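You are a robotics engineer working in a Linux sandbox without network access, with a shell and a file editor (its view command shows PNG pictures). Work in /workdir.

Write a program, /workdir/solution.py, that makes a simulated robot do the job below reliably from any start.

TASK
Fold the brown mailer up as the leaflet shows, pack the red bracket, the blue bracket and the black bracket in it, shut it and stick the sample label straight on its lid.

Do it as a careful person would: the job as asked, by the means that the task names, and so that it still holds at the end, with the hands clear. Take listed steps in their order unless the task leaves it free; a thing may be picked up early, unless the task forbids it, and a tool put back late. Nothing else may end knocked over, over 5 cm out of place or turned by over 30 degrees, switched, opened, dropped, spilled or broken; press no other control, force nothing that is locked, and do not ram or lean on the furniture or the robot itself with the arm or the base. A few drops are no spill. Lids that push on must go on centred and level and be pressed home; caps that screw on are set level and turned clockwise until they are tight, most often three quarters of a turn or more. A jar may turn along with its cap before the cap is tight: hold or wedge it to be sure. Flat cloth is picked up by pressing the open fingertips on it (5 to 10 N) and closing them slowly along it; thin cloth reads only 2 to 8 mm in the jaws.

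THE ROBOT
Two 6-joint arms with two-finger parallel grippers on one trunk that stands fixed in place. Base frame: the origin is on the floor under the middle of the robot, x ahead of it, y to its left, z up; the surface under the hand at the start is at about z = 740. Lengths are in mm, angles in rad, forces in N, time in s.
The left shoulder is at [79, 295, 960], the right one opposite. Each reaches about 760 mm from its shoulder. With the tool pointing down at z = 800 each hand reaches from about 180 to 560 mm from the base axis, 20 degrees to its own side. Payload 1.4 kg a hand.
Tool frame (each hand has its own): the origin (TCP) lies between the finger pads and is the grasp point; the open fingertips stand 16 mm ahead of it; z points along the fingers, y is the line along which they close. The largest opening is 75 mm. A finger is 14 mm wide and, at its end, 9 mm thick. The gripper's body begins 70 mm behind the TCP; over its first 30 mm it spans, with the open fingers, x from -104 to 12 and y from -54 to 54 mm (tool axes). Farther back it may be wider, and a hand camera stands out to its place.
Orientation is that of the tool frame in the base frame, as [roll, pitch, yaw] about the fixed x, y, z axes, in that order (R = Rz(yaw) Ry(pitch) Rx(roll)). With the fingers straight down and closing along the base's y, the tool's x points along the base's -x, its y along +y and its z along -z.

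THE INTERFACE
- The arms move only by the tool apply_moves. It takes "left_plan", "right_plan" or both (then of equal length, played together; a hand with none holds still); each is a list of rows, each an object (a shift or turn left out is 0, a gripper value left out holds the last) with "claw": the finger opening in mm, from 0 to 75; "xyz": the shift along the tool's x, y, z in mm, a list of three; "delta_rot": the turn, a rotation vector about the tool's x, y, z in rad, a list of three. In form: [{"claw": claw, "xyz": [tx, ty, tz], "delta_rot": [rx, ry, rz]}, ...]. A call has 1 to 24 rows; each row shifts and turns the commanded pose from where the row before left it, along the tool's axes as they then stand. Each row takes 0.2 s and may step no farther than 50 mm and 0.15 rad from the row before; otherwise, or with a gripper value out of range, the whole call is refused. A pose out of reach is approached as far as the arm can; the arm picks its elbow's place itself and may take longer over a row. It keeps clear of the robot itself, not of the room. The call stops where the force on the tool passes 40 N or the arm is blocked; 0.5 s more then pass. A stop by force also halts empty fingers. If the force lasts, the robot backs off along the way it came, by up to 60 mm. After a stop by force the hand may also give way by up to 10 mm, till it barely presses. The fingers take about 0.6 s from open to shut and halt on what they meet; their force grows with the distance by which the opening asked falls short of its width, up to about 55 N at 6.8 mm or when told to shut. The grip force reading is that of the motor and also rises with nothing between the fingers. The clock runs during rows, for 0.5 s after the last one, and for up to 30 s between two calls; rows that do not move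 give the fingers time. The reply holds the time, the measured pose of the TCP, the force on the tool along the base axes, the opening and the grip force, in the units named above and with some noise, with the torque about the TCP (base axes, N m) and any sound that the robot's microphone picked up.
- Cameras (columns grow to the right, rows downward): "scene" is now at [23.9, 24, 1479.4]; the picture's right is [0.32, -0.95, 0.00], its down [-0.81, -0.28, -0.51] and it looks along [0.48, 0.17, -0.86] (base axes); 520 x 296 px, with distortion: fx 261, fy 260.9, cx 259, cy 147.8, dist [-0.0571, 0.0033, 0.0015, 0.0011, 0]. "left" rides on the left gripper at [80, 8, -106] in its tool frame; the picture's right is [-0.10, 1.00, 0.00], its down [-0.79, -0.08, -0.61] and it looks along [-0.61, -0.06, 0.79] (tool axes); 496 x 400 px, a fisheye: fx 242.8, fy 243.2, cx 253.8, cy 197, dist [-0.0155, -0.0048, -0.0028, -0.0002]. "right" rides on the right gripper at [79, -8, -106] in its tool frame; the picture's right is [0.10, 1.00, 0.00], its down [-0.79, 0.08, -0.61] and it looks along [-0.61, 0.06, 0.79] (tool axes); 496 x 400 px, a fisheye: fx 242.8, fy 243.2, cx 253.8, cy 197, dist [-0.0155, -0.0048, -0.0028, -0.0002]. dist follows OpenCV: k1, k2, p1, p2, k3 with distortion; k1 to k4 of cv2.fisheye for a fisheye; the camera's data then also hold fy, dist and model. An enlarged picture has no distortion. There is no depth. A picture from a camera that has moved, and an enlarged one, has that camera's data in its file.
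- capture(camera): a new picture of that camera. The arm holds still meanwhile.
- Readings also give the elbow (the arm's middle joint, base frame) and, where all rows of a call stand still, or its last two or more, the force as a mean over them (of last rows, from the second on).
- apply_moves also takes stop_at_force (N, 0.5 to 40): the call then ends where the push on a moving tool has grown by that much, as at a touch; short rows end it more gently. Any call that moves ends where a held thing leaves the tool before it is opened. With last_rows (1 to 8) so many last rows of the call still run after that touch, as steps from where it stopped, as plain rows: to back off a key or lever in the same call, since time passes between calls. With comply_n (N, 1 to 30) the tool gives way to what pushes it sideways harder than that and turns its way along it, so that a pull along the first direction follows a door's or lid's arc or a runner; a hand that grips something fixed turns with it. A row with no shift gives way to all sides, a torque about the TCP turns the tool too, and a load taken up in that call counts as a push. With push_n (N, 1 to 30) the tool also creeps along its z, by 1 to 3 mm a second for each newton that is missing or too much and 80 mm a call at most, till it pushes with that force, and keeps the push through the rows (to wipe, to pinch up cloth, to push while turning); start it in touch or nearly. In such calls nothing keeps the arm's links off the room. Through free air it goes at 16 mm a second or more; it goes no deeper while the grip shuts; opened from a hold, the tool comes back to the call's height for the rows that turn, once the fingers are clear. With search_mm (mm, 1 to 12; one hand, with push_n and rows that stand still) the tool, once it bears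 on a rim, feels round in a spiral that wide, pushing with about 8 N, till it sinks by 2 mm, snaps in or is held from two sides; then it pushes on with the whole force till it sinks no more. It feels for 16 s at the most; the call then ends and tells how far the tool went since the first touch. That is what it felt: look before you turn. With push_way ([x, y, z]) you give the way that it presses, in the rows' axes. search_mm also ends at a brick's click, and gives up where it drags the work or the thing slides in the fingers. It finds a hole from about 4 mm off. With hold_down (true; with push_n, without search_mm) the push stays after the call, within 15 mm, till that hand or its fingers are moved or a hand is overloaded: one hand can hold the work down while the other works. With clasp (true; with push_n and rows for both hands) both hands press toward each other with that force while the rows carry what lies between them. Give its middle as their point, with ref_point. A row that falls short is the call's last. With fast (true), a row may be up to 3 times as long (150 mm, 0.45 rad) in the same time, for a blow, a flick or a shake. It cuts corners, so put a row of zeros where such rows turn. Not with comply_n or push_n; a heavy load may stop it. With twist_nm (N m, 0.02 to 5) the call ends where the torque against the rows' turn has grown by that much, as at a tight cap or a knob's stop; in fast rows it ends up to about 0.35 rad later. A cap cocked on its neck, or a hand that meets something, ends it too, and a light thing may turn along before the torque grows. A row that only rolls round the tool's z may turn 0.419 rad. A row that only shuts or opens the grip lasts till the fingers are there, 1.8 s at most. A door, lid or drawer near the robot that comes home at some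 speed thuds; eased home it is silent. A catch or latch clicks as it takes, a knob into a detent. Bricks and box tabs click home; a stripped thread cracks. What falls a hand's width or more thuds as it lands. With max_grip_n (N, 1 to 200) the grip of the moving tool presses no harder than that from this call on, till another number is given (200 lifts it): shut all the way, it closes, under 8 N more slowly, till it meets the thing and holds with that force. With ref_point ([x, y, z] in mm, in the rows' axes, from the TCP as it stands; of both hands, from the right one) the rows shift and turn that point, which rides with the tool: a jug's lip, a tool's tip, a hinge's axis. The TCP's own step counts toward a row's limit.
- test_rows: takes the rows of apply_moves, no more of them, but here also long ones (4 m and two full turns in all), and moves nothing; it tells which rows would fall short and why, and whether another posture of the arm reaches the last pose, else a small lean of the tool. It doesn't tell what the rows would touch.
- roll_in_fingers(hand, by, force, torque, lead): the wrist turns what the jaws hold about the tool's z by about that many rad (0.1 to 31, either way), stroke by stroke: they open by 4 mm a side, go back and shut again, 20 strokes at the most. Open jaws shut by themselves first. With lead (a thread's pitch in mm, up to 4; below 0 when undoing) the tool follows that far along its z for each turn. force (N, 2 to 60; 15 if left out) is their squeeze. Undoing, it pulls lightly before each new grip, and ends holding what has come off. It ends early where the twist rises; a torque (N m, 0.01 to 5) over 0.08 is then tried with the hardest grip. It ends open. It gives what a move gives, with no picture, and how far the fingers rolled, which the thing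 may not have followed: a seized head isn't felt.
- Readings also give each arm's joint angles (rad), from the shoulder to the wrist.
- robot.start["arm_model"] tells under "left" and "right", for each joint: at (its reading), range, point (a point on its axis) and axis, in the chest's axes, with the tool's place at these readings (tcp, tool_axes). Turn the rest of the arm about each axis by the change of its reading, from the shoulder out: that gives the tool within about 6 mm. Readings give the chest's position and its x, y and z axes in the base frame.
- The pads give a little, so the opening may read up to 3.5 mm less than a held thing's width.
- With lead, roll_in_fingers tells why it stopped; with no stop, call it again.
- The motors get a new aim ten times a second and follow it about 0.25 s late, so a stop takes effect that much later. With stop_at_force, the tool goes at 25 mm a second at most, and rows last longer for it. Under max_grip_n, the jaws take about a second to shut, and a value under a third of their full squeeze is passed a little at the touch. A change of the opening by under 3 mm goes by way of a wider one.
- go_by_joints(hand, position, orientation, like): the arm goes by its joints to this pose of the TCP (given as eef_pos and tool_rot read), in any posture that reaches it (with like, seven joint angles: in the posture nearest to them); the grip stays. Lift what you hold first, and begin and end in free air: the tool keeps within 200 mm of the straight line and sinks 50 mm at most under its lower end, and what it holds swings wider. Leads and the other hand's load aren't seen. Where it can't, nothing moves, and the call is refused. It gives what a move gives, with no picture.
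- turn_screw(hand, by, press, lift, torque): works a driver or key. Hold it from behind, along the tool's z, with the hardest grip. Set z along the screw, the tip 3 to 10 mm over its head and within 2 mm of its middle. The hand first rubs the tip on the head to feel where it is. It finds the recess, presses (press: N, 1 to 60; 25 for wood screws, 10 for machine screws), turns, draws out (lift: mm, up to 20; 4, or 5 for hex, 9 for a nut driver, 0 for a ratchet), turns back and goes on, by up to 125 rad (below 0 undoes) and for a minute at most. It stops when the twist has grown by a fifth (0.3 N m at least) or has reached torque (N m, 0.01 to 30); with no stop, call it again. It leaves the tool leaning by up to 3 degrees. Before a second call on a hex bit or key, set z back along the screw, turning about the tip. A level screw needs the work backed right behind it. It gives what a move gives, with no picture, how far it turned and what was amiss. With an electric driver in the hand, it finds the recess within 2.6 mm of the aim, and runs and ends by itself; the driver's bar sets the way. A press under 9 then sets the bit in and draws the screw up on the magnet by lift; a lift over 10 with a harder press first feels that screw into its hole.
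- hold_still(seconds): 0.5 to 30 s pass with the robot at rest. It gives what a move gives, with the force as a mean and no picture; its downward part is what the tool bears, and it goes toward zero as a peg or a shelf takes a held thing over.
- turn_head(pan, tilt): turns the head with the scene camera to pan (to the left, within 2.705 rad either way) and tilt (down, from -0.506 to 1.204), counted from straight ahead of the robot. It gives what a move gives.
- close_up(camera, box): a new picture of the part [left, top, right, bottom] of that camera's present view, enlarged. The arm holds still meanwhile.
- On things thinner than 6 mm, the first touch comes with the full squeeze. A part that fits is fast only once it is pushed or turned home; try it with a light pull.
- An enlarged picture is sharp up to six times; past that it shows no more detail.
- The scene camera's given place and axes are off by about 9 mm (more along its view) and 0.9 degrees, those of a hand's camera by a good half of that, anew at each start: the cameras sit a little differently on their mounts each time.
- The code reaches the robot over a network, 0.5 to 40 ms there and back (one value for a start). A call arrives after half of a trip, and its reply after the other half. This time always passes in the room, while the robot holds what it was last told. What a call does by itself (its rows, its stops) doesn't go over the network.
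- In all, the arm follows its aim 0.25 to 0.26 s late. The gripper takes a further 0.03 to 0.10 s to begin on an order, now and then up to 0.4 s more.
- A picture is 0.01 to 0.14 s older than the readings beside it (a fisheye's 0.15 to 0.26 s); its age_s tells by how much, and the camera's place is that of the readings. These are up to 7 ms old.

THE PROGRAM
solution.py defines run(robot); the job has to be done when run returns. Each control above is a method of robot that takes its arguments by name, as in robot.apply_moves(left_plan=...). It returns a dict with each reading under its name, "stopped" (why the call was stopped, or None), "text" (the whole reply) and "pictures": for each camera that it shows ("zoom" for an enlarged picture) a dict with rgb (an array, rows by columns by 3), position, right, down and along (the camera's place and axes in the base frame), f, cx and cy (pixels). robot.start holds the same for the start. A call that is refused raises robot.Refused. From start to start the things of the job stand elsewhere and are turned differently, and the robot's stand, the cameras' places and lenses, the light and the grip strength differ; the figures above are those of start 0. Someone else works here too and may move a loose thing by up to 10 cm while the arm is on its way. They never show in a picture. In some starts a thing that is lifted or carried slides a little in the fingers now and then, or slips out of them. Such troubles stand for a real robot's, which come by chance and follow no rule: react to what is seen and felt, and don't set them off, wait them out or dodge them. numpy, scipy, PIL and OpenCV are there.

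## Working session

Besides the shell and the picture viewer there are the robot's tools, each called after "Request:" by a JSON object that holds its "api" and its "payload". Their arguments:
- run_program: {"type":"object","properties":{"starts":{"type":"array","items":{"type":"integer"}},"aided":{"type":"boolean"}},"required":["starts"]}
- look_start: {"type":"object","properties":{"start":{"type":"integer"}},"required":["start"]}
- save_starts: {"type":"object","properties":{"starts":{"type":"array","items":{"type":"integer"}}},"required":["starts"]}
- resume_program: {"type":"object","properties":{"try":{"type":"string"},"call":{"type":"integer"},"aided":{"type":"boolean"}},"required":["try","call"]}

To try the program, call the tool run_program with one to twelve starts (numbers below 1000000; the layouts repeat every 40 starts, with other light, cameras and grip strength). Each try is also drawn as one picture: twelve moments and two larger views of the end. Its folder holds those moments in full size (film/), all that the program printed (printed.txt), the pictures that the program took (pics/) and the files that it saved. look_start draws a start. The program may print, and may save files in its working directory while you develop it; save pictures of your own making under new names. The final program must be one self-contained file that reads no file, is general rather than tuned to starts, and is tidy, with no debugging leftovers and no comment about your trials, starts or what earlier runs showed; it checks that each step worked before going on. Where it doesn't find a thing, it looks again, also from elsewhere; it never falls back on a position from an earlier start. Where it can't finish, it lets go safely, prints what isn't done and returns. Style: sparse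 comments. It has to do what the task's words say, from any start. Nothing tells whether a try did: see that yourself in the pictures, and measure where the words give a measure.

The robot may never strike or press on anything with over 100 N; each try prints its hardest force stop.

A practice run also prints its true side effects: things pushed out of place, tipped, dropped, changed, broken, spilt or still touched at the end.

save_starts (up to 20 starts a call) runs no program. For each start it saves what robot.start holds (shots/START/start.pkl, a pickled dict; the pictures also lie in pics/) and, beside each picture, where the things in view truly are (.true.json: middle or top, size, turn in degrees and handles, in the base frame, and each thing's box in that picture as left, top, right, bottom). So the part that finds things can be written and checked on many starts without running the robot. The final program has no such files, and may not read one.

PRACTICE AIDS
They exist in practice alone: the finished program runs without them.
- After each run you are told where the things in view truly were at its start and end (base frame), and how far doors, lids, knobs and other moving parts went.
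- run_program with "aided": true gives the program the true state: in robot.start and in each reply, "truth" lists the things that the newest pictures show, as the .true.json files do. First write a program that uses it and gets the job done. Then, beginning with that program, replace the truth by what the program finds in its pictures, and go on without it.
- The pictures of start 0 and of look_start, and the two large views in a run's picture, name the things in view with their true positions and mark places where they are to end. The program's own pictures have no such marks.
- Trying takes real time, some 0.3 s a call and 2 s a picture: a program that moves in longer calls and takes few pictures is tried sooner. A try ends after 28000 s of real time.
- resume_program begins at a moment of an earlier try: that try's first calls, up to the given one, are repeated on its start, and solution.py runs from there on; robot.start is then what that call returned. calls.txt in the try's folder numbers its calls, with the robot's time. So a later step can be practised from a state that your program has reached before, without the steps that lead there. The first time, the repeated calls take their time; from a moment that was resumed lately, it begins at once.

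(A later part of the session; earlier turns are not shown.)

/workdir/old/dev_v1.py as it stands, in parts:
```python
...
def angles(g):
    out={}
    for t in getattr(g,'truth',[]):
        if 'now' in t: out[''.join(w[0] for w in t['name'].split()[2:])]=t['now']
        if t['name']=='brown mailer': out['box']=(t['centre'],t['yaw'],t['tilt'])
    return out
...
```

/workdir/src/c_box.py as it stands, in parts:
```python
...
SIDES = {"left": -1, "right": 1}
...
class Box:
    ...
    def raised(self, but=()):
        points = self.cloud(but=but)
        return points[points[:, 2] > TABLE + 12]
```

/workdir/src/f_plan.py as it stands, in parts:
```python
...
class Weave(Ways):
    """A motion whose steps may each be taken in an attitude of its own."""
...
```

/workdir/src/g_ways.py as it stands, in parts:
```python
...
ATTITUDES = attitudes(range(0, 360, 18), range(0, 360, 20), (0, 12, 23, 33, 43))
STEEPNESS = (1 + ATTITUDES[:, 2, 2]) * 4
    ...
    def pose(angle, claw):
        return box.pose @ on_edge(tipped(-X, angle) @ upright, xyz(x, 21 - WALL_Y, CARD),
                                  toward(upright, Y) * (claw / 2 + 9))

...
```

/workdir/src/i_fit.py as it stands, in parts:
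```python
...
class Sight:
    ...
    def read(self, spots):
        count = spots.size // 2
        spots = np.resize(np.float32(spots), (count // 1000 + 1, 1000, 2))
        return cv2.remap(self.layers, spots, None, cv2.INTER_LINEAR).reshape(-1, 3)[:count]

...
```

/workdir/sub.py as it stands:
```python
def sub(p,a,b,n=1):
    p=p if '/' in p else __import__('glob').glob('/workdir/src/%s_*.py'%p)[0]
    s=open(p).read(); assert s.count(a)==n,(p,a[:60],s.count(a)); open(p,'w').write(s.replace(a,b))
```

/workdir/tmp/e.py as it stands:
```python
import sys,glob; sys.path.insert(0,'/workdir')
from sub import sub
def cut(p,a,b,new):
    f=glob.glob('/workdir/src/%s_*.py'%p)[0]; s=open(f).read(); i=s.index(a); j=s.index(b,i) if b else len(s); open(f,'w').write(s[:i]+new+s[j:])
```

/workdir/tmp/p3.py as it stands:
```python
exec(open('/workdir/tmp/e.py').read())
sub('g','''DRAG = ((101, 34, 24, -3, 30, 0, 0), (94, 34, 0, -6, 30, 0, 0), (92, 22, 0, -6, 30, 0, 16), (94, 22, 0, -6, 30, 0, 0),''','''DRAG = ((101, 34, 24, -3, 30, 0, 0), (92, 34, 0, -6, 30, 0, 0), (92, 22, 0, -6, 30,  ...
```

```bash
cd /workdir && cat src/f_plan.py
```

```text
# ---------------------------------------------------------------- the hand's bulk

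AMPLE = 28  # gaps are not told apart beyond this


class Block:
    """A convex piece of the hand, from its rectangular sections (z, x from, x to, y from, y to)."""

    def __init__(self, *sections):
        corners = vec(*[(x, y, z) for z, x0, x1, y0, y1 in sections for x in (x0, x1) for y in (y0, y1)])
        self.corners = corners
        self.faces = np.unique(ConvexHull(corners).equations.round(5), axis=0).astype(np.float32)
        edges = [(k, k ^ bit) for k in range(len(corners)) for bit in (1, 2)] + list(enumerate(range(4, len(corners))))
        points = np.concatenate([np.linspace(corners[a], corners[b], 2 + int(np.ptp(corners[[a, b]], axis=0).max() / 38))
                                 for a, b in edges])
        self.points = points[np.unique((points / 13).round(), axis=0, return_index=True)[1]]

    def distance(self, points):
        """The least gap to each of a stack of clouds, given as (x, y, z) by clouds by points."""
        low, high = self.corners.min(0) - AMPLE, self.corners.max(0) + AMPLE
        near = np.logical_and.reduce([(p > a) & (p < b) for p, a, b in zip(points, np.float32(low), np.float32(high))])
        found = np.full(near.shape, AMPLE, np.float32)
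        found[near] = (self.faces[:, :3] @ points[:, near] + self.faces[:, 3:]).max(0)
        return found.min(1)


FINGER = [Block((16, -6, 8, 0, 9), (0, -22, 8, 0, 10), (-32, -56, 8, 0, 17)),
          Block((-32, -56, 8, 0, 17), (-50, -90, 8, 0, 26), (-66, -90, 8, 0, 28))]
BODY = [Block((-58, -92, 10, -44, 44), (-70, -104, 12, -54, 54), (-126, -102, 11, -56, 56)),
        Block((-96, 0, 100, -28, 28), (-140, 0, 108, -28, 28)),
        Block((-120, -80, -8, -36, 36), (-205, -84, -4, -40, 40))]

# Balls (x, y, z, radius) that stand for the hand, the two wrist links and the forearm.
BALLS = [vec(*b) for b in (
    [(-6, -3, -77, 19), (-66, 6, -68, 11), (-98, -35, -100, 8), (-100, 35, -98, 6), (-50, -35, -97, 9),
     (-44, 39, -99, 9), (-18, -54, -113, 6), (-12, 35, -97, 8), (-44, 4, -146, 34), (91, 0, -124, 10), (39, 2, -124, 4)],
    [(-2, 0, 2, 38), (66, 0, -9, 39)],
    [(0, -28, 13, 35), (2, 31, 12, 33), (68, 0, 83, 37), (-29, 0, 37, 9)],
    [(-53, 0, 0, 32), (-121, 0, 0, 29), (-178, 0, 8, 54), (-250, 0, 0, 42)])]
RADII = np.concatenate(BALLS)[:, 3]
GUARDS = np.r_[RADII[:-2], 78, 96]  # the robot keeps the other arm farther from an elbow
LINKS = slice(len(BALLS[0]), None)
NOTHING = np.zeros((0, 3))


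def spread(poses, points):
    """Where points of the tool are at each of a stack of poses."""
    return points @ poses[..., :3, :3].swapaxes(-1, -2) + poses[..., None, :3, 3]


def hand_points(claw):
    finger = np.concatenate([b.points for b in FINGER]) + Y * claw / 2
    return np.concatenate([finger, finger * (1, -1, 1)] + [b.points for b in BODY])


def balls(arm, poses):
    q = arm.ik(inv(arm.shoulder(arm.error)) @ poses)
    bearing, pitch, fore = -arm.side * q[..., 0], q[..., 1:4].sum(-1), q[..., 1:3].sum(-1) - CROOK
    out = np.stack([np.cos(bearing), np.sin(bearing), 0 * bearing], -1)
    pivot = np.cross(Z, out)
    link = np.sin(pitch)[..., None] * out + np.cos(pitch)[..., None] * Z
    along = np.sin(fore)[..., None] * out + np.cos(fore)[..., None] * Z
    swing = np.cross(link, pivot)
    x, y, z, p = np.moveaxis(poses[..., :3, :], -1, 0)
    wrist = p + WRIST[0] * x + WRIST[2] * z
    frames = [(p, x, y, z), (wrist, swing, np.cross(z, swing), z),
              (wrist - 74 * link, swing, pivot, link), (wrist - 74 * link, along, pivot, np.cross(along, pivot))]
    return np.concatenate([o[..., None, :] + b[:, :3] @ np.stack(axes, -2) for b, (o, *axes) in zip(BALLS, frames)], -2)


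def posture(arm):
    """An arm's balls where the robot takes it to be, and where it is told to be."""
    return balls(arm, np.array([arm.fk(arm.q), arm.command]))


def as_read(arm, poses):
    return arm.fk(arm.solve(poses))


def apart(a, b):
    """The least gap between each of the arm postures a and all of the postures b."""
    b = b[np.isfinite(b).all((1, 2))]
    b, radii = b.reshape(-1, 3), np.tile(GUARDS, len(b))
    squares = (a * a).sum(-1)[..., None] + (b * b).sum(-1) - 2 * a @ b.T
    return ((np.sqrt(np.maximum(squares, 0)) - radii).min(-1, initial=999) - GUARDS).min(-1)


def gaps(poses, claw, cloud):
    """How far the fingers, and the rest of the hand, stay from a cloud at each of the poses."""
    found, cloud = np.full((2, len(poses)), 99.0), np.float32(np.c_[cloud, np.ones(len(cloud))].T)
    for first in range(0, len(poses) if cloud.size else 0, 64):
        points = np.float32(np.linalg.inv(poses[first:first + 64])[:, :3].swapaxes(0, 1)) @ cloud
        found[1, first:first + 64] = np.min([b.distance(points) for b in BODY], 0)
        points[1] = np.abs(points[1]) - claw / 2
        found[0, first:first + 64] = np.min([b.distance(points) for b in FINGER], 0)
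    return found


# ---------------------------------------------------------------- what stands about

class Bench:
    """The bench's front edge, and blocks (pose of the middle, half sizes) around all that must not be touched."""

    def __init__(self):
        self.front = 0.0
        self.blocks = {}

    def put(self, name, pose, xs, ys, zs):
        limits = vec(xs, ys, zs)
        self.blocks[name] = pose @ frame(p=limits.mean(1)), np.ptp(limits, axis=1) / 2

    def without(self, *names):
        bench = Bench()
        bench.front, bench.blocks = self.front, {name: block for name, block in self.blocks.items() if name not in names}
        return bench

    def solids(self, *names):
        return [np.maximum(at(pose, half * vec(*product((-1, 1), repeat=3))), (-9999, -9999, TABLE))
                for name, (pose, half) in self.blocks.items() if name in names]

    def distance(self, points, radii=0.0, but=()):
        """The least gap to the blocks for each of a stack of point sets."""
        least, points = np.full(len(points), 50.0), np.ascontiguousarray(np.moveaxis(points, -1, 0), np.float32)
        low, high = points.min(2).T - np.max(radii) - 50, points.max(2).T + np.max(radii) + 50
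        for name, (pose, half) in self.blocks.items():
            extent = np.abs(pose[:3, :3]) @ half
            near = ((low < pose[:3, 3] + extent) & (high > pose[:3, 3] - extent)).all(1)
            if name not in but and near.any():
                local = np.tensordot(np.float32(pose[:3, :3].T), points[:, near] - np.float32(pose[:3, 3, None, None]), 1)
                beyond = np.abs(local) - np.float32(half[:, None, None])
                found = np.sqrt((np.maximum(beyond, 0) ** 2).sum(0)) + np.minimum(beyond.max(0), 0)
                least[near] = np.minimum(least[near], (found - radii).min(1))
        return least


def trunk_gap(points):
    x, y, z = np.moveaxis(points, -1, 0)
    return np.minimum(*[np.hypot(np.maximum(a, 0), np.maximum(b, 0)) + np.minimum(np.maximum(a, b), 0)
                        for a, b in ((x - 166, z - 864), (x - 88, np.minimum(np.abs(y) - 240, z - 1000)))])


def reach(arm, poses):
    """How far, in mm, each pose is from the limits of the arm's reach."""
    q = arm.solve(poses)
    free = np.minimum(np.minimum(arm.margin(q), 2.5 - q[..., 2]) * 150, 64 * (q[..., 2] - CROOK) ** 2) - 3
    return np.where(free > 0, free, -99)


def told(arm, poses, pushes):
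    """Where the arm has to be told to go to press at these poses, and how far that stretches it."""
    q = np.nan_to_num(arm.solve(poses))
    more = arm.strain(q, pushes)
    stretch = arm.stretch(q, q + more)
    return arm.truly(q + more / np.maximum(stretch, 1)[:, None]), stretch


def postures(arm, legs):
    """The postures that an arm will pass through, or be told to, along legs."""
    poses, _, pushes = map(np.array, zip(*legs))
    return balls(arm, as_read(arm, np.r_[poses, told(arm, poses, pushes)[0]]))


def leeway(arm, bench, poses, claw, mate=None, but=(), push=0 * Z):
    """The least room that each pose leaves to the arm's limits, the trunk, the clutter and the other arm."""
    free = reach(arm, poses)
    k = np.flatnonzero(free > 0)
    if len(k):
        b, hand = balls(arm, poses[k]), spread(poses[k], hand_points(claw))
        found = [free[k], bench.distance(hand, 4, but), bench.distance(b[:, LINKS], RADII[LINKS] + 4)]
        stances = [(poses[k], b, hand)]
        if np.abs(push).max() > 3:
            orders, stretch = told(arm, poses[k], np.broadcast_to(push, (len(poses), 3))[k])
            found.append(125 - 100 * stretch)
            stances.append((orders, balls(arm, orders), spread(orders, hand_points(claw))))
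        for stance, b, hand in stances:
            found += [(trunk_gap(b) - RADII).min(1), trunk_gap(hand).min(1)]
            if mate is not None:
                found.append(0.7 * apart(balls(arm, as_read(arm, stance)), mate) - 4)
        free[k] = np.nan_to_num(np.min(found, 0), nan=-99)
    return free


def elbow_room(poses, claw, cloud, touched):
    """The least room that each pose leaves to the bench top and the mailer. The fingers may meet `touched`."""
    upper = hand_points(claw)
    free = (poses[:, 2, :3] @ upper[upper[:, 2] < -20].T).min(1) + poses[:, 2, 3] - TABLE
    k = np.flatnonzero(free > -5)
    fingers, body = gaps(poses[k], claw, touched)
    free[k] = np.min([free[k], body, np.where(fingers > 0, 99, 12 + 4 * fingers), *gaps(poses[k], claw, cloud)], 0)
    return free


def link_room(arm, poses, cloud):
    """The least room that the wrist and forearm leave to the mailer."""
    centres, cloud = balls(arm, poses)[:, LINKS], cloud[cloud[:, 2] > TABLE + 40][::2]
    squares = (centres * centres).sum(-1)[..., None] + (cloud * cloud).sum(-1) - 2 * centres @ cloud.T
    return (np.sqrt(np.abs(squares.min(-1, initial=1e4))) - RADII[LINKS]).min(1)


# ---------------------------------------------------------------- choosing among ways to move

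class Ways:
    """Ways for a hand to do one thing: each step has a stack of tool poses, one for each way."""

    def __init__(self, hand, cost=0.0, but=()):
        self.hand, self.cost, self.but, self.steps, self.grip = hand, cost, but, [], 0
        self.helper, self.together = None, slice(None)

    def helped(self, helper, together=slice(None)):
        """Names ways for the other hand, one of which has to fit in beside these steps."""
        self.helper, self.together = helper, together
        return self

    def add(self, poses, claw, cloud=NOTHING, touched=NOTHING, push=0 * Z):
        self.steps.append((poses, claw, cloud, touched, push))

    def rooms(self, arm, bench, mate, steps):
        free = np.full(len(steps[0][0]), 99.0)
        for poses, claw, _, _, push in steps:
            k = np.flatnonzero(free > -12)
            free[k] = np.minimum(free[k], leeway(arm, bench, poses[k], claw, mate, self.but, push))
        for poses, claw, cloud, touched, _ in steps:
            k = np.flatnonzero(free > -12)
            free[k] = np.min([free[k], elbow_room(poses[k], claw, cloud, touched), link_room(arm, poses[k], cloud) + 3], 0)
        return free

    def straying(self, near):
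        """A cost for starting away from where the hand is."""
        return 0 if near is None else np.minimum(np.linalg.norm((self.steps[0][0] - near) * (20, 20, 20, 0.1), axis=(1, 2)), 6)

    def scores(self, free, near=None):
        return np.minimum(free, 8) + np.minimum(free, 24) / 4 + 3 * np.minimum(free, 0) - self.cost - self.straying(near)

    def shared(self, rig, bench, steps, helping, free, order):
        """The room that is left to both hands, for the first few ways of an order."""
        left = np.full(len(free), -99.0)
        for k in order:
            if free[k] > left.max() < 10:
                mate = postures(rig[self.hand], [(poses[k], claw, push) for poses, claw, _, _, push in steps[self.together]])
                left[k] = min(free[k], self.helper.rooms(rig[self.helper.hand], bench, mate, helping).max())
        return left

    def choose(self, rig, bench, mate=None, near=None):
        """Notes the best way's number, legs, room and score."""
        free = self.rooms(rig[self.hand], bench, mate, self.steps)
        if self.helper:
            free = self.shared(rig, bench, self.steps, self.helper.steps, free, np.argsort(-self.scores(free, near))[:12])
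        scores = self.scores(free, near)
        self.way = k = np.argmax(scores)
        self.room, self.score = free[k], scores[k]
        self.legs = [(poses[k], claw, push) for poses, claw, _, _, push in self.steps]
        return self

    def groups(self):
        return [self.steps]

    @cached_property
    def sample(self):
        """Some of the ways that keep clear of the mailer itself."""
        samples = []
        for steps in self.groups():
            order, own = np.random.default_rng(0).permutation(len(steps[0][0])), np.zeros(0)
            while len(own) < len(order) and (own >= 4).sum() < 48:
                some = order[len(own):len(own) + 256]
                own = np.r_[own, np.min([elbow_room(poses[some], *more[:3]) for poses, *more in steps], 0)]
            samples.append(order[:len(own)][own >= min(own.max() - 4, 4)][:48])
        return samples

    def placed(self, rig, bench, shifts, floor):
        """The room of the best way, with the mailer moved by each of the shifts."""
        least = np.full(len(shifts), 99.0)
        for steps, good in zip(self.groups(), self.sample):
            best = np.full(len(shifts), -99.0)
            for some in np.split(good, [6]):
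                live = np.flatnonzero((least > floor) & (best < np.minimum(least, 18)))
                free = np.full((len(live), len(some)), 99.0)
                for check in (lambda poses, *_: reach(rig[self.hand], poses),
                              lambda poses, claw, push: leeway(rig[self.hand], bench, poses, claw, None, self.but, push)):
                    for poses, claw, _, _, push in steps:
                        n, k = np.nonzero(free > np.maximum(best[live], floor)[:, None])
                        free[n, k] = np.minimum(free[n, k], check(shifts[live[n]] @ poses[some[k]], claw,
                                                                  shifts[live[n], :3, :3] @ push))
                best[live] = np.maximum(best[live], free.max(1, initial=-99))
            least = np.minimum(least, best)
        for n in np.flatnonzero(least > floor) if self.helper else ():
            steps, helping = self.sampled(shifts[n]), self.helper.sampled(shifts[n])
            free = self.rooms(rig[self.hand], bench, None, steps)
            least[n] = self.shared(rig, bench, steps, helping, free, np.argsort(-free)[:4]).max()
        return least

    def sampled(self, shift):
        return [(shift @ poses[self.sample[0]], claw, NOTHING, NOTHING, shift[:3, :3] @ push) for poses, claw, _, _, push in self.steps]


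class Weave(Ways):
    """A motion whose steps may each be taken in an attitude of its own."""

    def groups(self):
        return [[step] for step in self.steps]

    def part(self, k):
        ways = Ways(self.hand, self.cost)
        ways.add(*self.steps[k])
        return ways

    def choose(self, rig, bench, mate=None, near=None):
        arm = rig[self.hand]
        frees = [self.rooms(arm, bench, mate, steps) for steps in self.groups()]
        total, before, trail = np.zeros(1), None, []
        for (poses, *_), free in zip(self.steps, frees):
            cost = np.maximum(16 - free, 0) ** 2 / 16 + self.cost + (0 if trail else self.straying(near))
            keep = np.argsort(cost)[:260]
            q = np.nan_to_num(arm.ik(poses[keep]), nan=9)
            turning = np.zeros(len(q)) if before is None else ((before[:, None] - q) ** 2 * (4, 2, 2, 2, 2, 1)).sum(-1)
            sums = total[:, None] + 8 * turning
            total, before = sums.min(0) + cost[keep], q
            trail.append((keep, sums.argmin(0)))
        k, picks = total.argmin(), []
        for keep, came in trail[::-1]:
            picks.insert(0, keep[k])
            k = came[k]
        self.room = self.score = min(free[k] for free, k in zip(frees, picks))
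        self.legs = [(poses[k], claw, push) for (poses, claw, _, _, push), k in zip(self.steps, picks)]
        return self


class Beside:
    """Ways to pick a thing off the bench, for one of which the mailer has to leave room."""

    def __init__(self, rig, bench, choices, cloud):
        self.cloud, self.picks = cloud, []
        for ways in choices:
            free = ways.rooms(rig[ways.hand], bench, None, ways.steps[:3])
            good = np.random.default_rng(0).permutation(np.flatnonzero(free > min(free.max() - 3, 6)))[:12]
            if free.max() > -4:
                self.picks.append((rig[ways.hand], np.concatenate([step[0][good] for step in ways.steps[:2]]), ways.steps[0][1]))

    def placed(self, rig, bench, shifts, floor):
        best = np.full(len(shifts), -99.0 if self.picks else 99.0)
        for n, (arm, poses, claw) in product(range(len(shifts)), self.picks):
            if best[n] < 18:
                cloud = at(shifts[n], self.cloud)
                free = np.min([*gaps(poses, claw, cloud), link_room(arm, poses, cloud) + 3], 0)
                best[n] = max(best[n], free.reshape(2, -1).min(0).max())
        return best


PLACES = np.array([flat(x, y, rad(yaw)) for x in range(300, 541, 20) for y in range(-120, 341, 25)
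                   for yaw in range(-160, -29, 10)])
MISSES = np.array([flat(5 * x, 5 * y, rad(1.5 * x * y), 0) for x in (-1, 1) for y in (-1, 1)])


def distances(places, pose):
    """How far places lie from a pose, in mm, with turning counted in."""
    return np.linalg.norm((places - pose) * (110, 110, 0, 1), axis=(-2, -1))


def footing(bench, box, shifts):
    """The mailer's room among the clutter, and that of its base on the bench."""
    corners = spread(shifts, at(box.pose, list(product((-WALL_X, WALL_X), (-WALL_Y, WALL_Y), [0]))))
    cloud = box.cloud()
    cloud = cloud[np.unique((cloud / 36).round(), axis=0, return_index=True)[1]]
    cloud = spread(shifts, cloud)
    return np.min([corners[..., 0].min(1) - bench.front + 20, bench.distance(cloud, 6), trunk_gap(cloud).min(1)], 0)


def rate_places(rig, bench, places, states, needs, floor=0):
    """The least room that a stretch of work leaves if the mailer lies at each of the places."""
    shifts = places @ inv(states[0].pose)
    free = np.full(len(places), 99.0)
    for rate in ([lambda s, b=b: footing(bench, b, s) for b in states]
                 + [lambda s, w=w: w.placed(rig, bench, s, floor) for w in needs]):
        k = np.flatnonzero(free > floor)
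        if len(k):
            free[k] = np.minimum(free[k], rate(shifts[k]))
    return free


def slide(bench, box, place, grip=None):
    """Poses along which the mailer can be slid to a place, and the room lacking on them. grip() rates the hand's."""
    middle = frame(p=at(inv(box.pose), box.cloud().mean(0)) * (1, 1, 0))
    start, end = (vec(*(t @ middle)[:2, 3], 200 * (wrap(yaw_of(t) + 1) - 1)) for t in (box.pose, place))
    rng, best = np.random.default_rng(0), (-np.inf,)
    for attempt in range(300):
        vias = [start + (end - start) * s + rng.normal(size=3) * 70 for s in np.sort(rng.random(min(attempt, 1 + attempt % 2)))]
        stations = [start] + vias + [end]
        line = np.concatenate([[start]] + [np.linspace(a, b, 2 + int(np.linalg.norm(b - a) / 22))[1:]
                                           for a, b in zip(stations, stations[1:])])
        poses = stack(turns(line[:, 2:] / 200 * Z), xyz(line[:, 0], line[:, 1], TABLE)) @ inv(middle)
        free = np.min([rate(poses @ inv(box.pose)) for rate in (partial(footing, bench, box), grip) if rate], 0)
        steps = np.arange(len(free))
        room = (free - np.min([free[0] + steps - 2, free[-1] + steps[::-1] - 2, 0 * steps + 8], 0)).min()
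        best = max(best, (min(room, 0) - len(poses) / 20, poses, room), key=lambda b: b[0])
        if best[2] >= 0 and (attempt == 0 or attempt > 60):
            break
    return best[1:]


# ---------------------------------------------------------------- through free air

def lifted(arm, pose, height):
    """Joints for a posture that high above a pose, drawn in toward the shoulder as far as need be."""
    inward = unit((arm.points[0] - pose[:3, 3]) * (1, 1, 0))
    q = arm.solve(np.array([shifted(pose, Z * height + inward * s) for s in np.arange(0, 200, 10)]))
    q = q[np.argmax(q[:, 2] > 0.7)] if (q[:, 2] > 0.7).any() else arm.q
    return np.clip(q, arm.limits[:, 0] + 0.08, arm.limits[:, 1] - 0.08)


def route(arm, bench, goal, claw, cloud, mate, but=(), high=False):
    """Tool poses along straight joint motions that keep clear of everything, and the room lacking on them."""
    start, end = arm.solve(arm.aim), arm.solve(goal)
    start = start if arm.margin(start) > 0 else arm.q
    if arm.margin(end) < 0:
        raise Failed("a pose is out of the %s arm's reach" % arm.hand)
    rng, rest, best = np.random.default_rng(0), arm.solve(home_pose(arm)), (-np.inf, None)
    heights = [(0, 0), (40, 40), (100, 40), (40, 100), (100, 100), (160, 160), (220, 220)]
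    for attempt in range(70):
        up, down = heights[attempt % 7]
        vias = [lifted(arm, arm.aim, up), lifted(arm, goal, down)] if up else []
        if attempt >= 7:
            middle = (start + end) / 2 if attempt % 2 else rest
            via = middle + rng.normal(size=6) * (0.2, 0.25, 0.25, 0.3, 0.35, 0.5) * (attempt > 20)
            vias.insert(len(vias) // 2, np.clip(via, arm.limits[:, 0] + 0.1, arm.limits[:, 1] - 0.1))
        stations = [start] + vias + [end]
        q = np.concatenate([np.linspace(a, b, 2 + int(np.abs((b - a) * (18, 18, 14, 11, 11, 11)).max()))[1:]
                            for a, b in zip(stations, stations[1:])])
        poses = arm.truly(q)
        ends = np.minimum(np.arange(len(q)) + 1, np.arange(len(q))[::-1])
        wanted, widest = np.minimum(ends * 6 - 4, 22), max(claw, arm.claw)
        score = (leeway(arm, bench, poses, widest, mate, but) - np.minimum(wanted, 14))[:-1].min(initial=9)
        if score > best[0]:
            free = np.min([elbow_room(poses, widest, cloud, NOTHING), elbow_room(poses, claw, cloud, NOTHING),
                           link_room(arm, poses, cloud), spread(poses, hand_points(widest))[..., 2].min(1) - TABLE,
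                           (backed(poses, -85)[:, 2, 3] - TABLE - 60) if high else 99 + 0 * ends], 0)
            best = max(best, (min(score, (free - wanted)[:-1].min(initial=9)), q), key=lambda b: b[0])
        if best[0] >= (0 if attempt < 14 else -5):
            break
    return [arm.truly(q) for q in best[1][:-1]] + [goal], best[0]


def home_pose(arm):
    return frame(attitude(180, 0, 22), (310, arm.side * 335, 1050))
```

```bash
cd /workdir && cat tmp/w8.py; echo ------; cat tmp/w5.py; echo -----; cat exp/off.py; echo ----; cat tmp/cfg.py; echo; diff keep/src_135/g_ways.py src/g_ways.py | head -80
```

```text
exec(open('exp/off.py').read())
for d in ['136_start30','136_start54','136_start27','136_start37','136_start26']:
    L=open('runs/%s/log.txt'%d).read(); m=re.search(r'^tuck_ears rig #(\d+)',L,re.M); j=load('runs/%s/s%s.state'%(d,m[1])); t=time.time(); side='right'
    work,*later=side_works(j.box,side)
    print(d,pz(j.box.pose),'front %.0f'%j.bench.front,{n:tuple(b[0][:2,3].round().astype(int).tolist()) for n,b in j.bench.blocks.items() if n in ('feeder','red','blue','black')})
    r,p=j.search(j.bench,[work],-8); print('  best',pz(p),'%.0f'%r,'%.0fs'%(time.time()-t))
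    shapes,needs=work[side]
    for pl in (flat(420,205,rad(-90)),flat(420,255,rad(-80)),flat(460,205,rad(-100))):
        sh_=(pl@inv(j.box.pose))[None]
        print('  ',pz(pl),'%.0f'%j.rate(j.bench,[work],pl[None],-20)[0],'foot %.0f'%footing(j.bench,j.box,sh_)[0],['%.0f'%w.placed(j.rig,j.bench,sh_,-20)[0] for w in needs],'steps',['%.0f'%needs[2].part(k).placed(j.rig,j.bench,sh_,-20)[0] for k in range(9)])
------
exec(open('exp/off.py').read())
import sys
for d in sorted(glob.glob('runs/13[45]_*')):
  d=d[5:]; L=open('runs/%s/log.txt'%d).read()
  for sd,side in (('lef','left'),('rig','right')):
    m=re.search(r'^tuck_ears %s #(\d+).*\n +place (stay|\(.*?\))'%sd,L,re.M)
    if not m: continue
    j=load('runs/%s/s%s.state'%(d,m[1])); b0=j.box
    if m[2]!='stay':
        x,y,a=map(float,m[2][1:-1].split()); j.box=j.box.moved(flat(x,y,rad(a)))
    b=j.box=j.box.bent({side+' front ear':84})
    pin=j.choose([side_pin(b,other(side))],j.postures(tucking(b,side,side+' back ear').part(-1)))
    w=j.choose([tucking(b,side,side+' back ear')],postures(j.rig[other(side)],pin.legs[1:]))
    P=[l[0] for l in w.legs]; P+=P[-2:-5:-1]+[backed(P[-4],60)]
    wing=b.cloud([side+' wing','lid'])
    print(d.replace('_start',':'),sd[0],m[2],'%.0f'%w.room,'%.0f'%min(gaps(np.array([blend(p,q,s) for s in (0,.33,.67)]),0,wing).min() for p,q in zip(P,P[1:])),end=' | ')
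-----
import glob,base64,zlib,types,pickle,time
for _p in sorted(glob.glob('/workdir/src/[a-y]_*.py')): exec(open(_p).read())
np.set_printoptions(suppress=True,linewidth=200,precision=2)
LAY=pickle.load(open('/workdir/tmp/lay.pkl','rb')); EDGE=pickle.load(open('/workdir/tmp/edge.pkl','rb'))
def layout(n,brackets=False):
    rig=Rig(types.SimpleNamespace(start=pickle.load(open('/workdir/shots/%d/start.pkl'%n,'rb'))))
    L,E=LAY[n],EDGE[n]; P=lambda t,z=TABLE: flat(*t['centre'][:2],rad(t['yaw']),z)
    b=Bench(); b.front=E['front']; lab=P(L['sample label'],815)
    b.put('feeder',lab,(-60,60),(-18,102),(-75,2)); b.put('label',lab,(-32,32),(-42,40),(-8,8))
    t=E['tray']; b.put('tray',np.eye(4),t[:2],t[2:],(700,782))
    b.put('wall',np.eye(4),(0,1200),(t[3]+850,1500),(600,1600)); b.put('leaflet',np.eye(4),(b.front+425,1500),(-900,900),(600,1600))
    B={c:P(L[c+' bracket']) for c in ('red','blue','black')}
    if brackets:
        for c,p in B.items(): b.put(c,p,(-12,12),(-33,33),(0,36))
    return rig,b,Box(P(L['brown mailer'])),B,lab
def pz(T): return '(%3.0f %4.0f %4.0f)'%(*T[:2,3],np.degrees(yaw_of(T)))
exec(open('/workdir/exp/dev.py').read())
def load(p): return undump(open(p,'rb').read(),None)
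def sheet(ims,cols,scale=1,name='tmp/m.png'):
    h=max(i.shape[0] for i in ims); w=max(i.shape[1] for i in ims); o=np.zeros((h*-(-len(ims)//cols),w*cols,3),np.uint8)
    for k,i in enumerate(ims): o[k//cols*h:k//cols*h+i.shape[0],k%cols*w:k%cols*w+i.shape[1]]=i
    cv2.imwrite('/workdir/'+name,cv2.resize(o[...,::-1],None,fx=scale,fy=scale,interpolation=cv2.INTER_AREA))
def asview(g,pic,cam='scene'):
    e=g.eyes[cam]; v=View(e.corrected(pic),camera_pose(pic)@nudge(e.error),e.tone); v.raw=pic; v.camera=cam; return v
def why(rig,b,w,steps=None,top=3,mate=None):
    steps=steps or w.steps; arm=rig[w.hand]; out={}
    for poses,claw,cloud,touched,_ in steps:
        q=arm.solve(poses); bl=balls(arm,poses); hp=spread(poses,hand_points(claw))
        d={'reach':reach(arm,poses),'trunk':(trunk_gap(bl)-RADII).min(1),'own':elbow_room(poses,claw,cloud,touched)}
        for n in b.blocks:
            if n in w.but: continue
            o=Bench(); o.blocks={n:b.blocks[n]}; d[n]=np.minimum(o.distance(hp,4),np.nan_to_num(o.distance(np.nan_to_num(bl[:,LINKS]),RADII[LINKS]+4)))
        if mate is not None: d['mate']=apart(bl,mate)-22
        for k,v in d.items(): out[k]=np.minimum(out.get(k,99),np.nan_to_num(v,nan=-99))
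    tot=np.min(list(out.values()),0)
    print('   reachable',(out['reach']>0).sum(),'of',len(tot))
    for k in np.argsort(-tot)[:top]:
        p=steps[min(1,len(steps)-1)][0][k]
        print('   ',k,{n:int(v[k]) for n,v in out.items() if v[k]<10},'z',p[:3,2].round(2),'x',p[:3,0].round(2))
exec(open('/workdir/exp/aid.py').read().split('_look=Watch.look')[0])
def obs(run):
    out=[]
    with open('/workdir/runs/%s/obs.pkl'%run,'rb') as f:
        while True:
            try: out.append(pickle.load(f))
            except EOFError: return out
def mkview(d):
    pic=dict(d['pic'],rgb=cv2.imdecode(np.frombuffer(d['png'],np.uint8),1)[...,::-1].copy()); v=View(pic,d['cam'],d['tone']); v.robot=d['robot']; v.camera=d['camera']; v.truth=d['truth']; return v
def terms(arm,bench,pose,claw,mate,but,push,cloud,touched):
    poses=pose[None]; d={'reach':reach(arm,poses)[0]}
    if d['reach']<0: return d
    b,hand=balls(arm,poses),spread(poses,hand_points(claw))
    for n in bench.blocks:
        if n in but: continue
        o=Bench(); o.blocks={n:bench.blocks[n]}; d[n]=min(o.distance(hand,4)[0],o.distance(b[:,LINKS],RADII[LINKS]+4)[0])
    st=[('',poses,b,hand)]
    if np.abs(push).max()>3:
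        orders,stretch=told(arm,poses,push[None]); d['stretch']=125-100*stretch[0]; st.append(('T',orders,balls(arm,orders),spread(orders,hand_points(claw))))
    for t,s,b,hand in st:
        d[t+'trunk']=min((trunk_gap(b)-RADII).min(),trunk_gap(hand).min())
        if mate is not None: d[t+'mate']=(0.7*apart(balls(arm,as_read(arm,s)),mate)-4)[0]
    d['own']=elbow_room(poses,claw,cloud,touched)[0]; d['link']=link_room(arm,poses,cloud)[0]+3
    return d
def why2(rig,bench,w,mate=None,lim=9,name=''):
    w.choose(rig,bench,mate); out={}
    for i,((pose,claw,push),(_,_,cloud,touched,_)) in enumerate(zip(w.legs,w.steps)):
        for k,v in terms(rig[w.hand],bench,pose,claw,mate,w.but,push,cloud,touched).items():
            v=np.nan_to_num(v,nan=-99)
            if v<out.get(k,(99,))[0]: out[k]=(round(float(v)),i)
    print('  ',name,w.hand,'room %.0f'%w.room,'way',getattr(w,'way',''),{k:v for k,v in out.items() if v[0]<lim})
    return w
----
STOP=(); MAXFAIL=4; STEPS=40; TMAX=2600; UNAIDED=True; SEEN=("roll",); WATCHED=[s+p for s in SIDES for p in (" outer"," top"," inner")]+["back"]
def prepare(job):
    trace(job,('haul','pry_front','set_front','set_back','hoist_front','tuck_ears','raise_flap','close_side','pack','fold_flaps','shut','press_lid','lay_label','smooth_label'))
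    import traceback
    tr=Job.travel
    def travel(self,hand,pose,claw,but=(),high=False):
        tr(self,hand,pose,claw,but,high)
        if high: record(self,'held',[self.look('scene',pose[:3,3]+cuboid((-110,110),(-110,110),[-20])),self.look(hand),self.look(other(hand))],hand=hand,pose=self.rig[hand].pose,box=self.box.pose)
    Job.travel=travel

143,144c143,145
<         poses, near = touching(r, 0, point - push * 12 * (k < 2), push), np.linalg.norm(own - point, axis=1) < 35
<         ways.add(backed(poses, 50 * (k == 0)), 0, np.r_[rest, own[~near] + push * 4], own[near],
---
>         poses = touching(r, 0, point - (push * 8 + box.pose[:3, 1] * 12) * (k < 2), push)
>         near = (np.linalg.norm(own - point, axis=1) < 35) & (k > 1)
>         ways.add(backed(poses, 50 * (k == 0)), 0, np.r_[rest, own[~near] + push * 4 * (k > 1)], own[near],
221,223c222,225
<     """The closed fingers sweep an ear in, low above the base."""
<     ways, start = Weave(side, STEEPNESS), box.angles[name]
<     rest, r = box.raised([name]), box.pose[:3, :3] @ ATTITUDES
---
>     """The closed fingers sweep an ear in, low above the base; by the lid, with the hand's body outside its wing."""
>     clear = (SIDES[side] * (ATTITUDES @ (-100, 0, -80))[:, 0] > 45) | ("front" in name)
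>     ways, start = Weave(side, STEEPNESS[clear]), box.angles[name]
>     rest, r = box.raised([name]), box.pose[:3, :3] @ ATTITUDES[clear]
312,314c314,316
< ROLL = ((230, 70, 70, 42, 20, 0, 0), (230, 23, 70, 42, 20, 0, 0), (200, 22, 70, 42, 18, 0, 0),
<         (165, 22, 70, 42, 15, 0.5, 0), (137, 28, 64, 42, 15, 0.5, 0), (112, 42, 54, 42, 15, 0.5, 0),
<         (96, 44, 52, 42, 18, 0.5, 0), (96, 44, 50, 30, 22, 0.5, 0), (96, 44, 50, 18, 28, 0.5, 1),
---
> ROLL = ((230, 70, 70, 42, 20, 0, 0), (230, 17, 70, 42, 20, 0, 0), (200, 16, 70, 42, 18, 0, 0),
>         (165, 16, 70, 42, 17, 0.5, 0), (139, 24, 62, 42, 17, 0.5, 0), (112, 40, 50, 42, 17, 0.5, 0),
>         (96, 44, 50, 42, 19, 0.5, 0), (96, 44, 50, 30, 23, 0.5, 0), (96, 44, 50, 18, 28, 0.5, 1),
318a321,322
> DRAW = ((101, 34, 24, -3, 30, 0, 0), (92, 34, 0, -6, 30, 0, 0), (92, 22, 0, -6, 30, 0, 16), (92, 22, 0, -6, 30, 0, 0),
>         (101, 20, 24, -3, 30, 0, 0))
345c349,350
<     s = SIDES[side]
---
>     """The hand leans and keeps toward the front, so that its body passes before the lid's wing."""
>     s, wing = SIDES[side], side + " wing"
347c352
<     ways = Ways(side, extra / 3)
---
>     ways, cloud = Ways(side, extra / 3), box.bent({wing: min(box.angles[wing], 12)}).cloud([wing, "lid", "front"])
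349,351c354,356
<         r = tipped(X, forward + extra) @ tipped(Y, s * lean) @ attitude(-90)
<         y = -np.tan(rad(30)) * max(z - 44, 0) * (x < 200)
<         ways.add(box.pose @ tip_at(r, vec(s * x, y, z), vec(8, toward(r[0], s * X) * claw / 2, 16)), claw,
---
>         r = tipped(X, forward + extra * (lean > 15)) @ tipped(Y, s * lean) @ attitude(-90)
>         y = -12 - np.tan(rad(20)) * max(z - 44, 0) * (x < 200)
>         ways.add(box.pose @ tip_at(r, vec(s * x, y, z), vec(8, toward(r[0], s * X) * claw / 2, 16)), claw, cloud,
364c369
<     return over_side(box, side, ROLL + CLICK + LEAVE)
---
>     return over_side(box, side, ROLL + CLICK + DRAW + LEAVE)
```

```bash
cd /workdir && cat > tmp/p1.py <<'EOF'
exec(open('/workdir/tmp/e.py').read())
sub('g','''    """The closed fingers sweep an ear in, low above the base; by the lid, with the hand's body outside its wing."""
    clear = (SIDES[side] * (ATTITUDES @ (-100, 0, -80))[:, 0] > 45) | ("front" in name)
    ways, start = Weave(side, STEEPNESS[clear]), box.angles[name]
    rest, r = box.raised([name]), box.pose[:3, :3] @ ATTITUDES[clear]
''','''    """The closed fingers sweep an ear in, low above the base; by the lid, best with the hand's body outside its wing."""
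    inboard = (SIDES[side] * (ATTITUDES @ (-100, 0, -80))[:, 0] < 45) & ("back" in name)
    ways, start = Weave(side, STEEPNESS + 6 * inboard), box.angles[name]
    rest, r = box.raised([name]), box.pose[:3, :3] @ ATTITUDES
''')
EOF
python3 tmp/p1.py; sed -i "s/runs\/13\[45\]_\*/runs\/13[45]_*/" tmp/w5.py; export OMP_NUM_THREADS=1; (timeout 200 python3 tmp/w5.py > tmp/w5.out 2>&1 &) ; timeout 200 python3 tmp/w8.py; sleep 5; cat tmp/w5.out
```

```text
136_start30 (395 173 -102) front 238 {'feeder': (532, -76), 'red': (385, -95), 'blue': (402, -183), 'black': (307, -96)}
  best (460 255 -130) 14 10s
   (420 205 -90) -99 foot 32 ['28', '26', '-99', '39', '19'] steps ['41', '-35', '-25', '-8', '23', '35', '5', '27', '20']
   (420 255 -80) -99 foot 40 ['22', '18', '-99', '37', '15'] steps ['20', '-99', '-99', '9', '50', '42', '20', '22', '15']
   (460 205 -100) -99 foot 30 ['50', '32', '-99', '37', '7'] steps ['34', '-35', '-35', '-8', '19', '25', '9', '16', '7']
136_start54 (419 239 -99) front 298 {'feeder': (662, 1), 'red': (516, -122), 'blue': (474, 40), 'black': (405, -24)}
  best (420 255 -120) 12 6s
   (420 205 -90) -11 foot -5 ['28', '27', '-11', '28', '34'] steps ['20', '-6', '-11', '-3', '10', '19', '2', '35', '21']
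   (420 255 -80) -99 foot -9 ['23', '35', '-99', '37', '15'] steps ['22', '-99', '-99', '6', '19', '37', '6', '23', '15']
   (460 205 -100) -11 foot -9 ['50', '20', '-11', '23', '31'] steps ['19', '-4', '-11', '-6', '7', '25', '2', '31', '31']
136_start27 (482 157 -79) front 330 {'feeder': (657, -44), 'black': (406, -58), 'red': (382, -141), 'blue': (498, -119)}
  best (420 155 -120) 12 14s
   (420 205 -90) -11 foot 11 ['27', '36', '-11', '42', '30'] steps ['50', '-11', '-9', '22', '36', '45', '38', '47', '37']
   (420 255 -80) -99 foot 38 ['21', '25', '-99', '37', '30'] steps ['28', '-4', '-99', '29', '50', '50', '44', '46', '45']
   (460 205 -100) -11 foot 18 ['50', '33', '-11', '42', '33'] steps ['50', '-11', '-9', '20', '18', '31', '38', '35', '39']
136_start37 (481 206 -89) front 406 {'feeder': (784, 44), 'blue': (494, -63), 'black': (625, -146), 'red': (479, -158)}
  best (500 155 -120) 15 6s
   (420 205 -90) -23 foot -23 ['28', '31', '2', '36', '37'] steps ['50', '9', '2', '25', '35', '41', '22', '48', '33']
   (420 255 -80) -38 foot -38 ['22', '20', '-99', '36', '30'] steps ['37', '-99', '-99', '35', '50', '50', '47', '50', '42']
   (460 205 -100) -6 foot 2 ['50', '20', '-6', '36', '42'] steps ['48', '8', '-6', '22', '43', '31', '22', '45', '33']
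136_start26 (462 161 -80) front 254 {'feeder': (506, -149), 'red': (343, -137), 'blue': (383, -12), 'black': (346, -223)}
  best (440 205 -130) 16 12s
   (420 205 -90) -8 foot -8 ['29', '29', '-5', '29', '38'] steps ['50', '-5', '-4', '26', '31', '40', '29', '41', '36']
   (420 255 -80) -99 foot 12 ['26', '22', '-99', '37', '30'] steps ['27', '-99', '-99', '40', '49', '50', '50', '19', '33']
   (460 205 -100) -16 foot -9 ['50', '18', '-16', '38', '42'] steps ['50', '-16', '-8', '26', '34', '46', '23', '43', '41']
134:41 l (400 230 -90) 5 1 | 134:42 l (400 180 -100) 2 5 | 134:44 l (460 180 -80) 4 1 | 134:44 r (440 255 -100) -0 -0 | 134:47 l (500 80 -60) 0 0 | 134:51 l (360 180 -100) 5 1 | 134:51 r (400 205 -100) 3 3 | 134:52 l (520 105 -70) 1 1 | 134:52 r (440 155 -100) 1 1 | 134:53 l (400 155 -100) 6 4 | 134:56 l (440 205 -80) 4 2 | 134:59 l (400 205 -100) 4 1 | 134:59 r (420 230 -120) 2 -8 | 134:63 l (380 155 -90) 5 1 | 134:76 l (460 130 -80) 4 1 | 134:76 r (420 230 -100) 1 1 | 134:79 l (460 180 -70) -1 3 | 134:79 r (420 205 -120) -1 -11 | 135:43 l (340 280 -100) 4 4 | 135:43 r (400 130 -120) -7 -7 | 135:45 l (420 130 -90) 5 1 | 135:45 r (420 205 -90) 4 4 | 135:48 l (420 155 -80) 4 2 | 135:50 l (440 105 -90) 4 2 | 135:55 l (460 155 -80) 4 1 | 135:57 l (440 180 -90) 4 4 | 135:57 r (480 230 -100) 0 0 | 135:58 l (400 255 -90) 4 2 | 135:61 l (400 180 -100) 4 2 | 135:64 l (420 155 -90) 4 1 | 135:65 l (360 130 -110) 4 1 | 
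```

```bash
cd /workdir && python3 lg.py 136:33 | tail -60 | cut -c1-220
```

```text
== 136:33 
lift_front #82 160s; #101 front=4
lift_front #101 198s; #128 front=18
lift_front #128 249s; place (360 330 -130) 12 ['-3'] 21s; haul left room 4; #146 (364 328 -131) d5 front=48
set_front #149 334s; place stay 12 [] 1s; #176 (373 328 -134) d12 front=84
set_back #176 407s; carry right room 3; place (380 330 -110) 15 [] 96s; #263 (366 335 -113) d14 back=84 lo=3 lbe=-10 rbe=-11 rw=-7
tuck_ears lef #263 617s; place (420 205 -80) 17 ['19', '12'] 20s; #277 lw=3; #288 rfe=-3; #296 front=81 lfe=84; #300 lo=0; #308 back=81 lbe=87
raise_flap lef #317 783s; place stay 19 ['12'] 2s; #339 lt=44 li=7; #353 lo=38 lt=22; #362 li=4
close_side lef #362 901s; place stay 12 [] 3s; #384 front=76 back=84 lw=13; roll left room 2; #503 (422 205 -77) d7 front=82 lo=89 lt=77 li=102 lbe=85; #509 lt=86 li=93; ERR#509 li:93/108 lt:86/71; #515 lt=89; [517] hear
tuck_ears rig #524 1222s; place (360 180 -80) -1 ['-15', '-18'] 22s; pin left room 2; #559 rfe=73; tuck_ear right room 2; #570 rfe=66 rbe=94
raise_flap rig #579 1399s; place (380 255 -80) 13 ['-6'] 19s; #583 rbe=90; #604 rbe=94; [610] (right hand): arm was blocked (hand on something outside); #614 rfe=73 rbe=90(x2); #627 tuck=-3 rt=-3(x3)
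WTT raise right flap: a side flap stays flat; withdraw #653; #665 lid=3 lw=17 ri=6; #671 tuck=-0 lfe=87 rbe=93
raise_flap rig #671 1648s; place stay 12 ['-8'] 4s(x2); #692 ri=2(x2); #705 rbe=90; [712] (left hand): 40N; [715] (right hand): arm was blocked (hand on something outside); #719 tuck=-3; #722 rbe=94(x2); #732 rbe=90
WTT raise right flap: a side flap stays flat; withdraw #732; #744 back=82 ri=5 rw=-2; #750 tuck=0 rw=-6
raise_flap rig #750 1866s; place (420 280 -90) 25 ['-102'] 22s; #753 lid=0 lfe=84 lw=14(x3); #785 ri=2 rbe=86; #788 rbe=90(x2); #798 rbe=86; #801 rbe=90(x3); #812 rbe=87; #815 rbe=90(x2)
WTT raise right flap: a side flap stays flat; withdraw #825; #837 tuck=-3 lw=19 rt=-6 ri=7; #843 tuck=0 lw=15
raise_flap rig #843 2124s; place stay 12 ['-113'] 3s(x3); #864 rt=-0 ri=1(x2); #877 lfe=82 rbe=87; #880 rbe=89(x3); #894 lw=12(x2); #904 rt=-3 ri=4
WTT raise right flap: a side flap stays flat; withdraw #904; #916 tuck=-7; #922 tuck=-0
raise_flap rig #922 2293s
```

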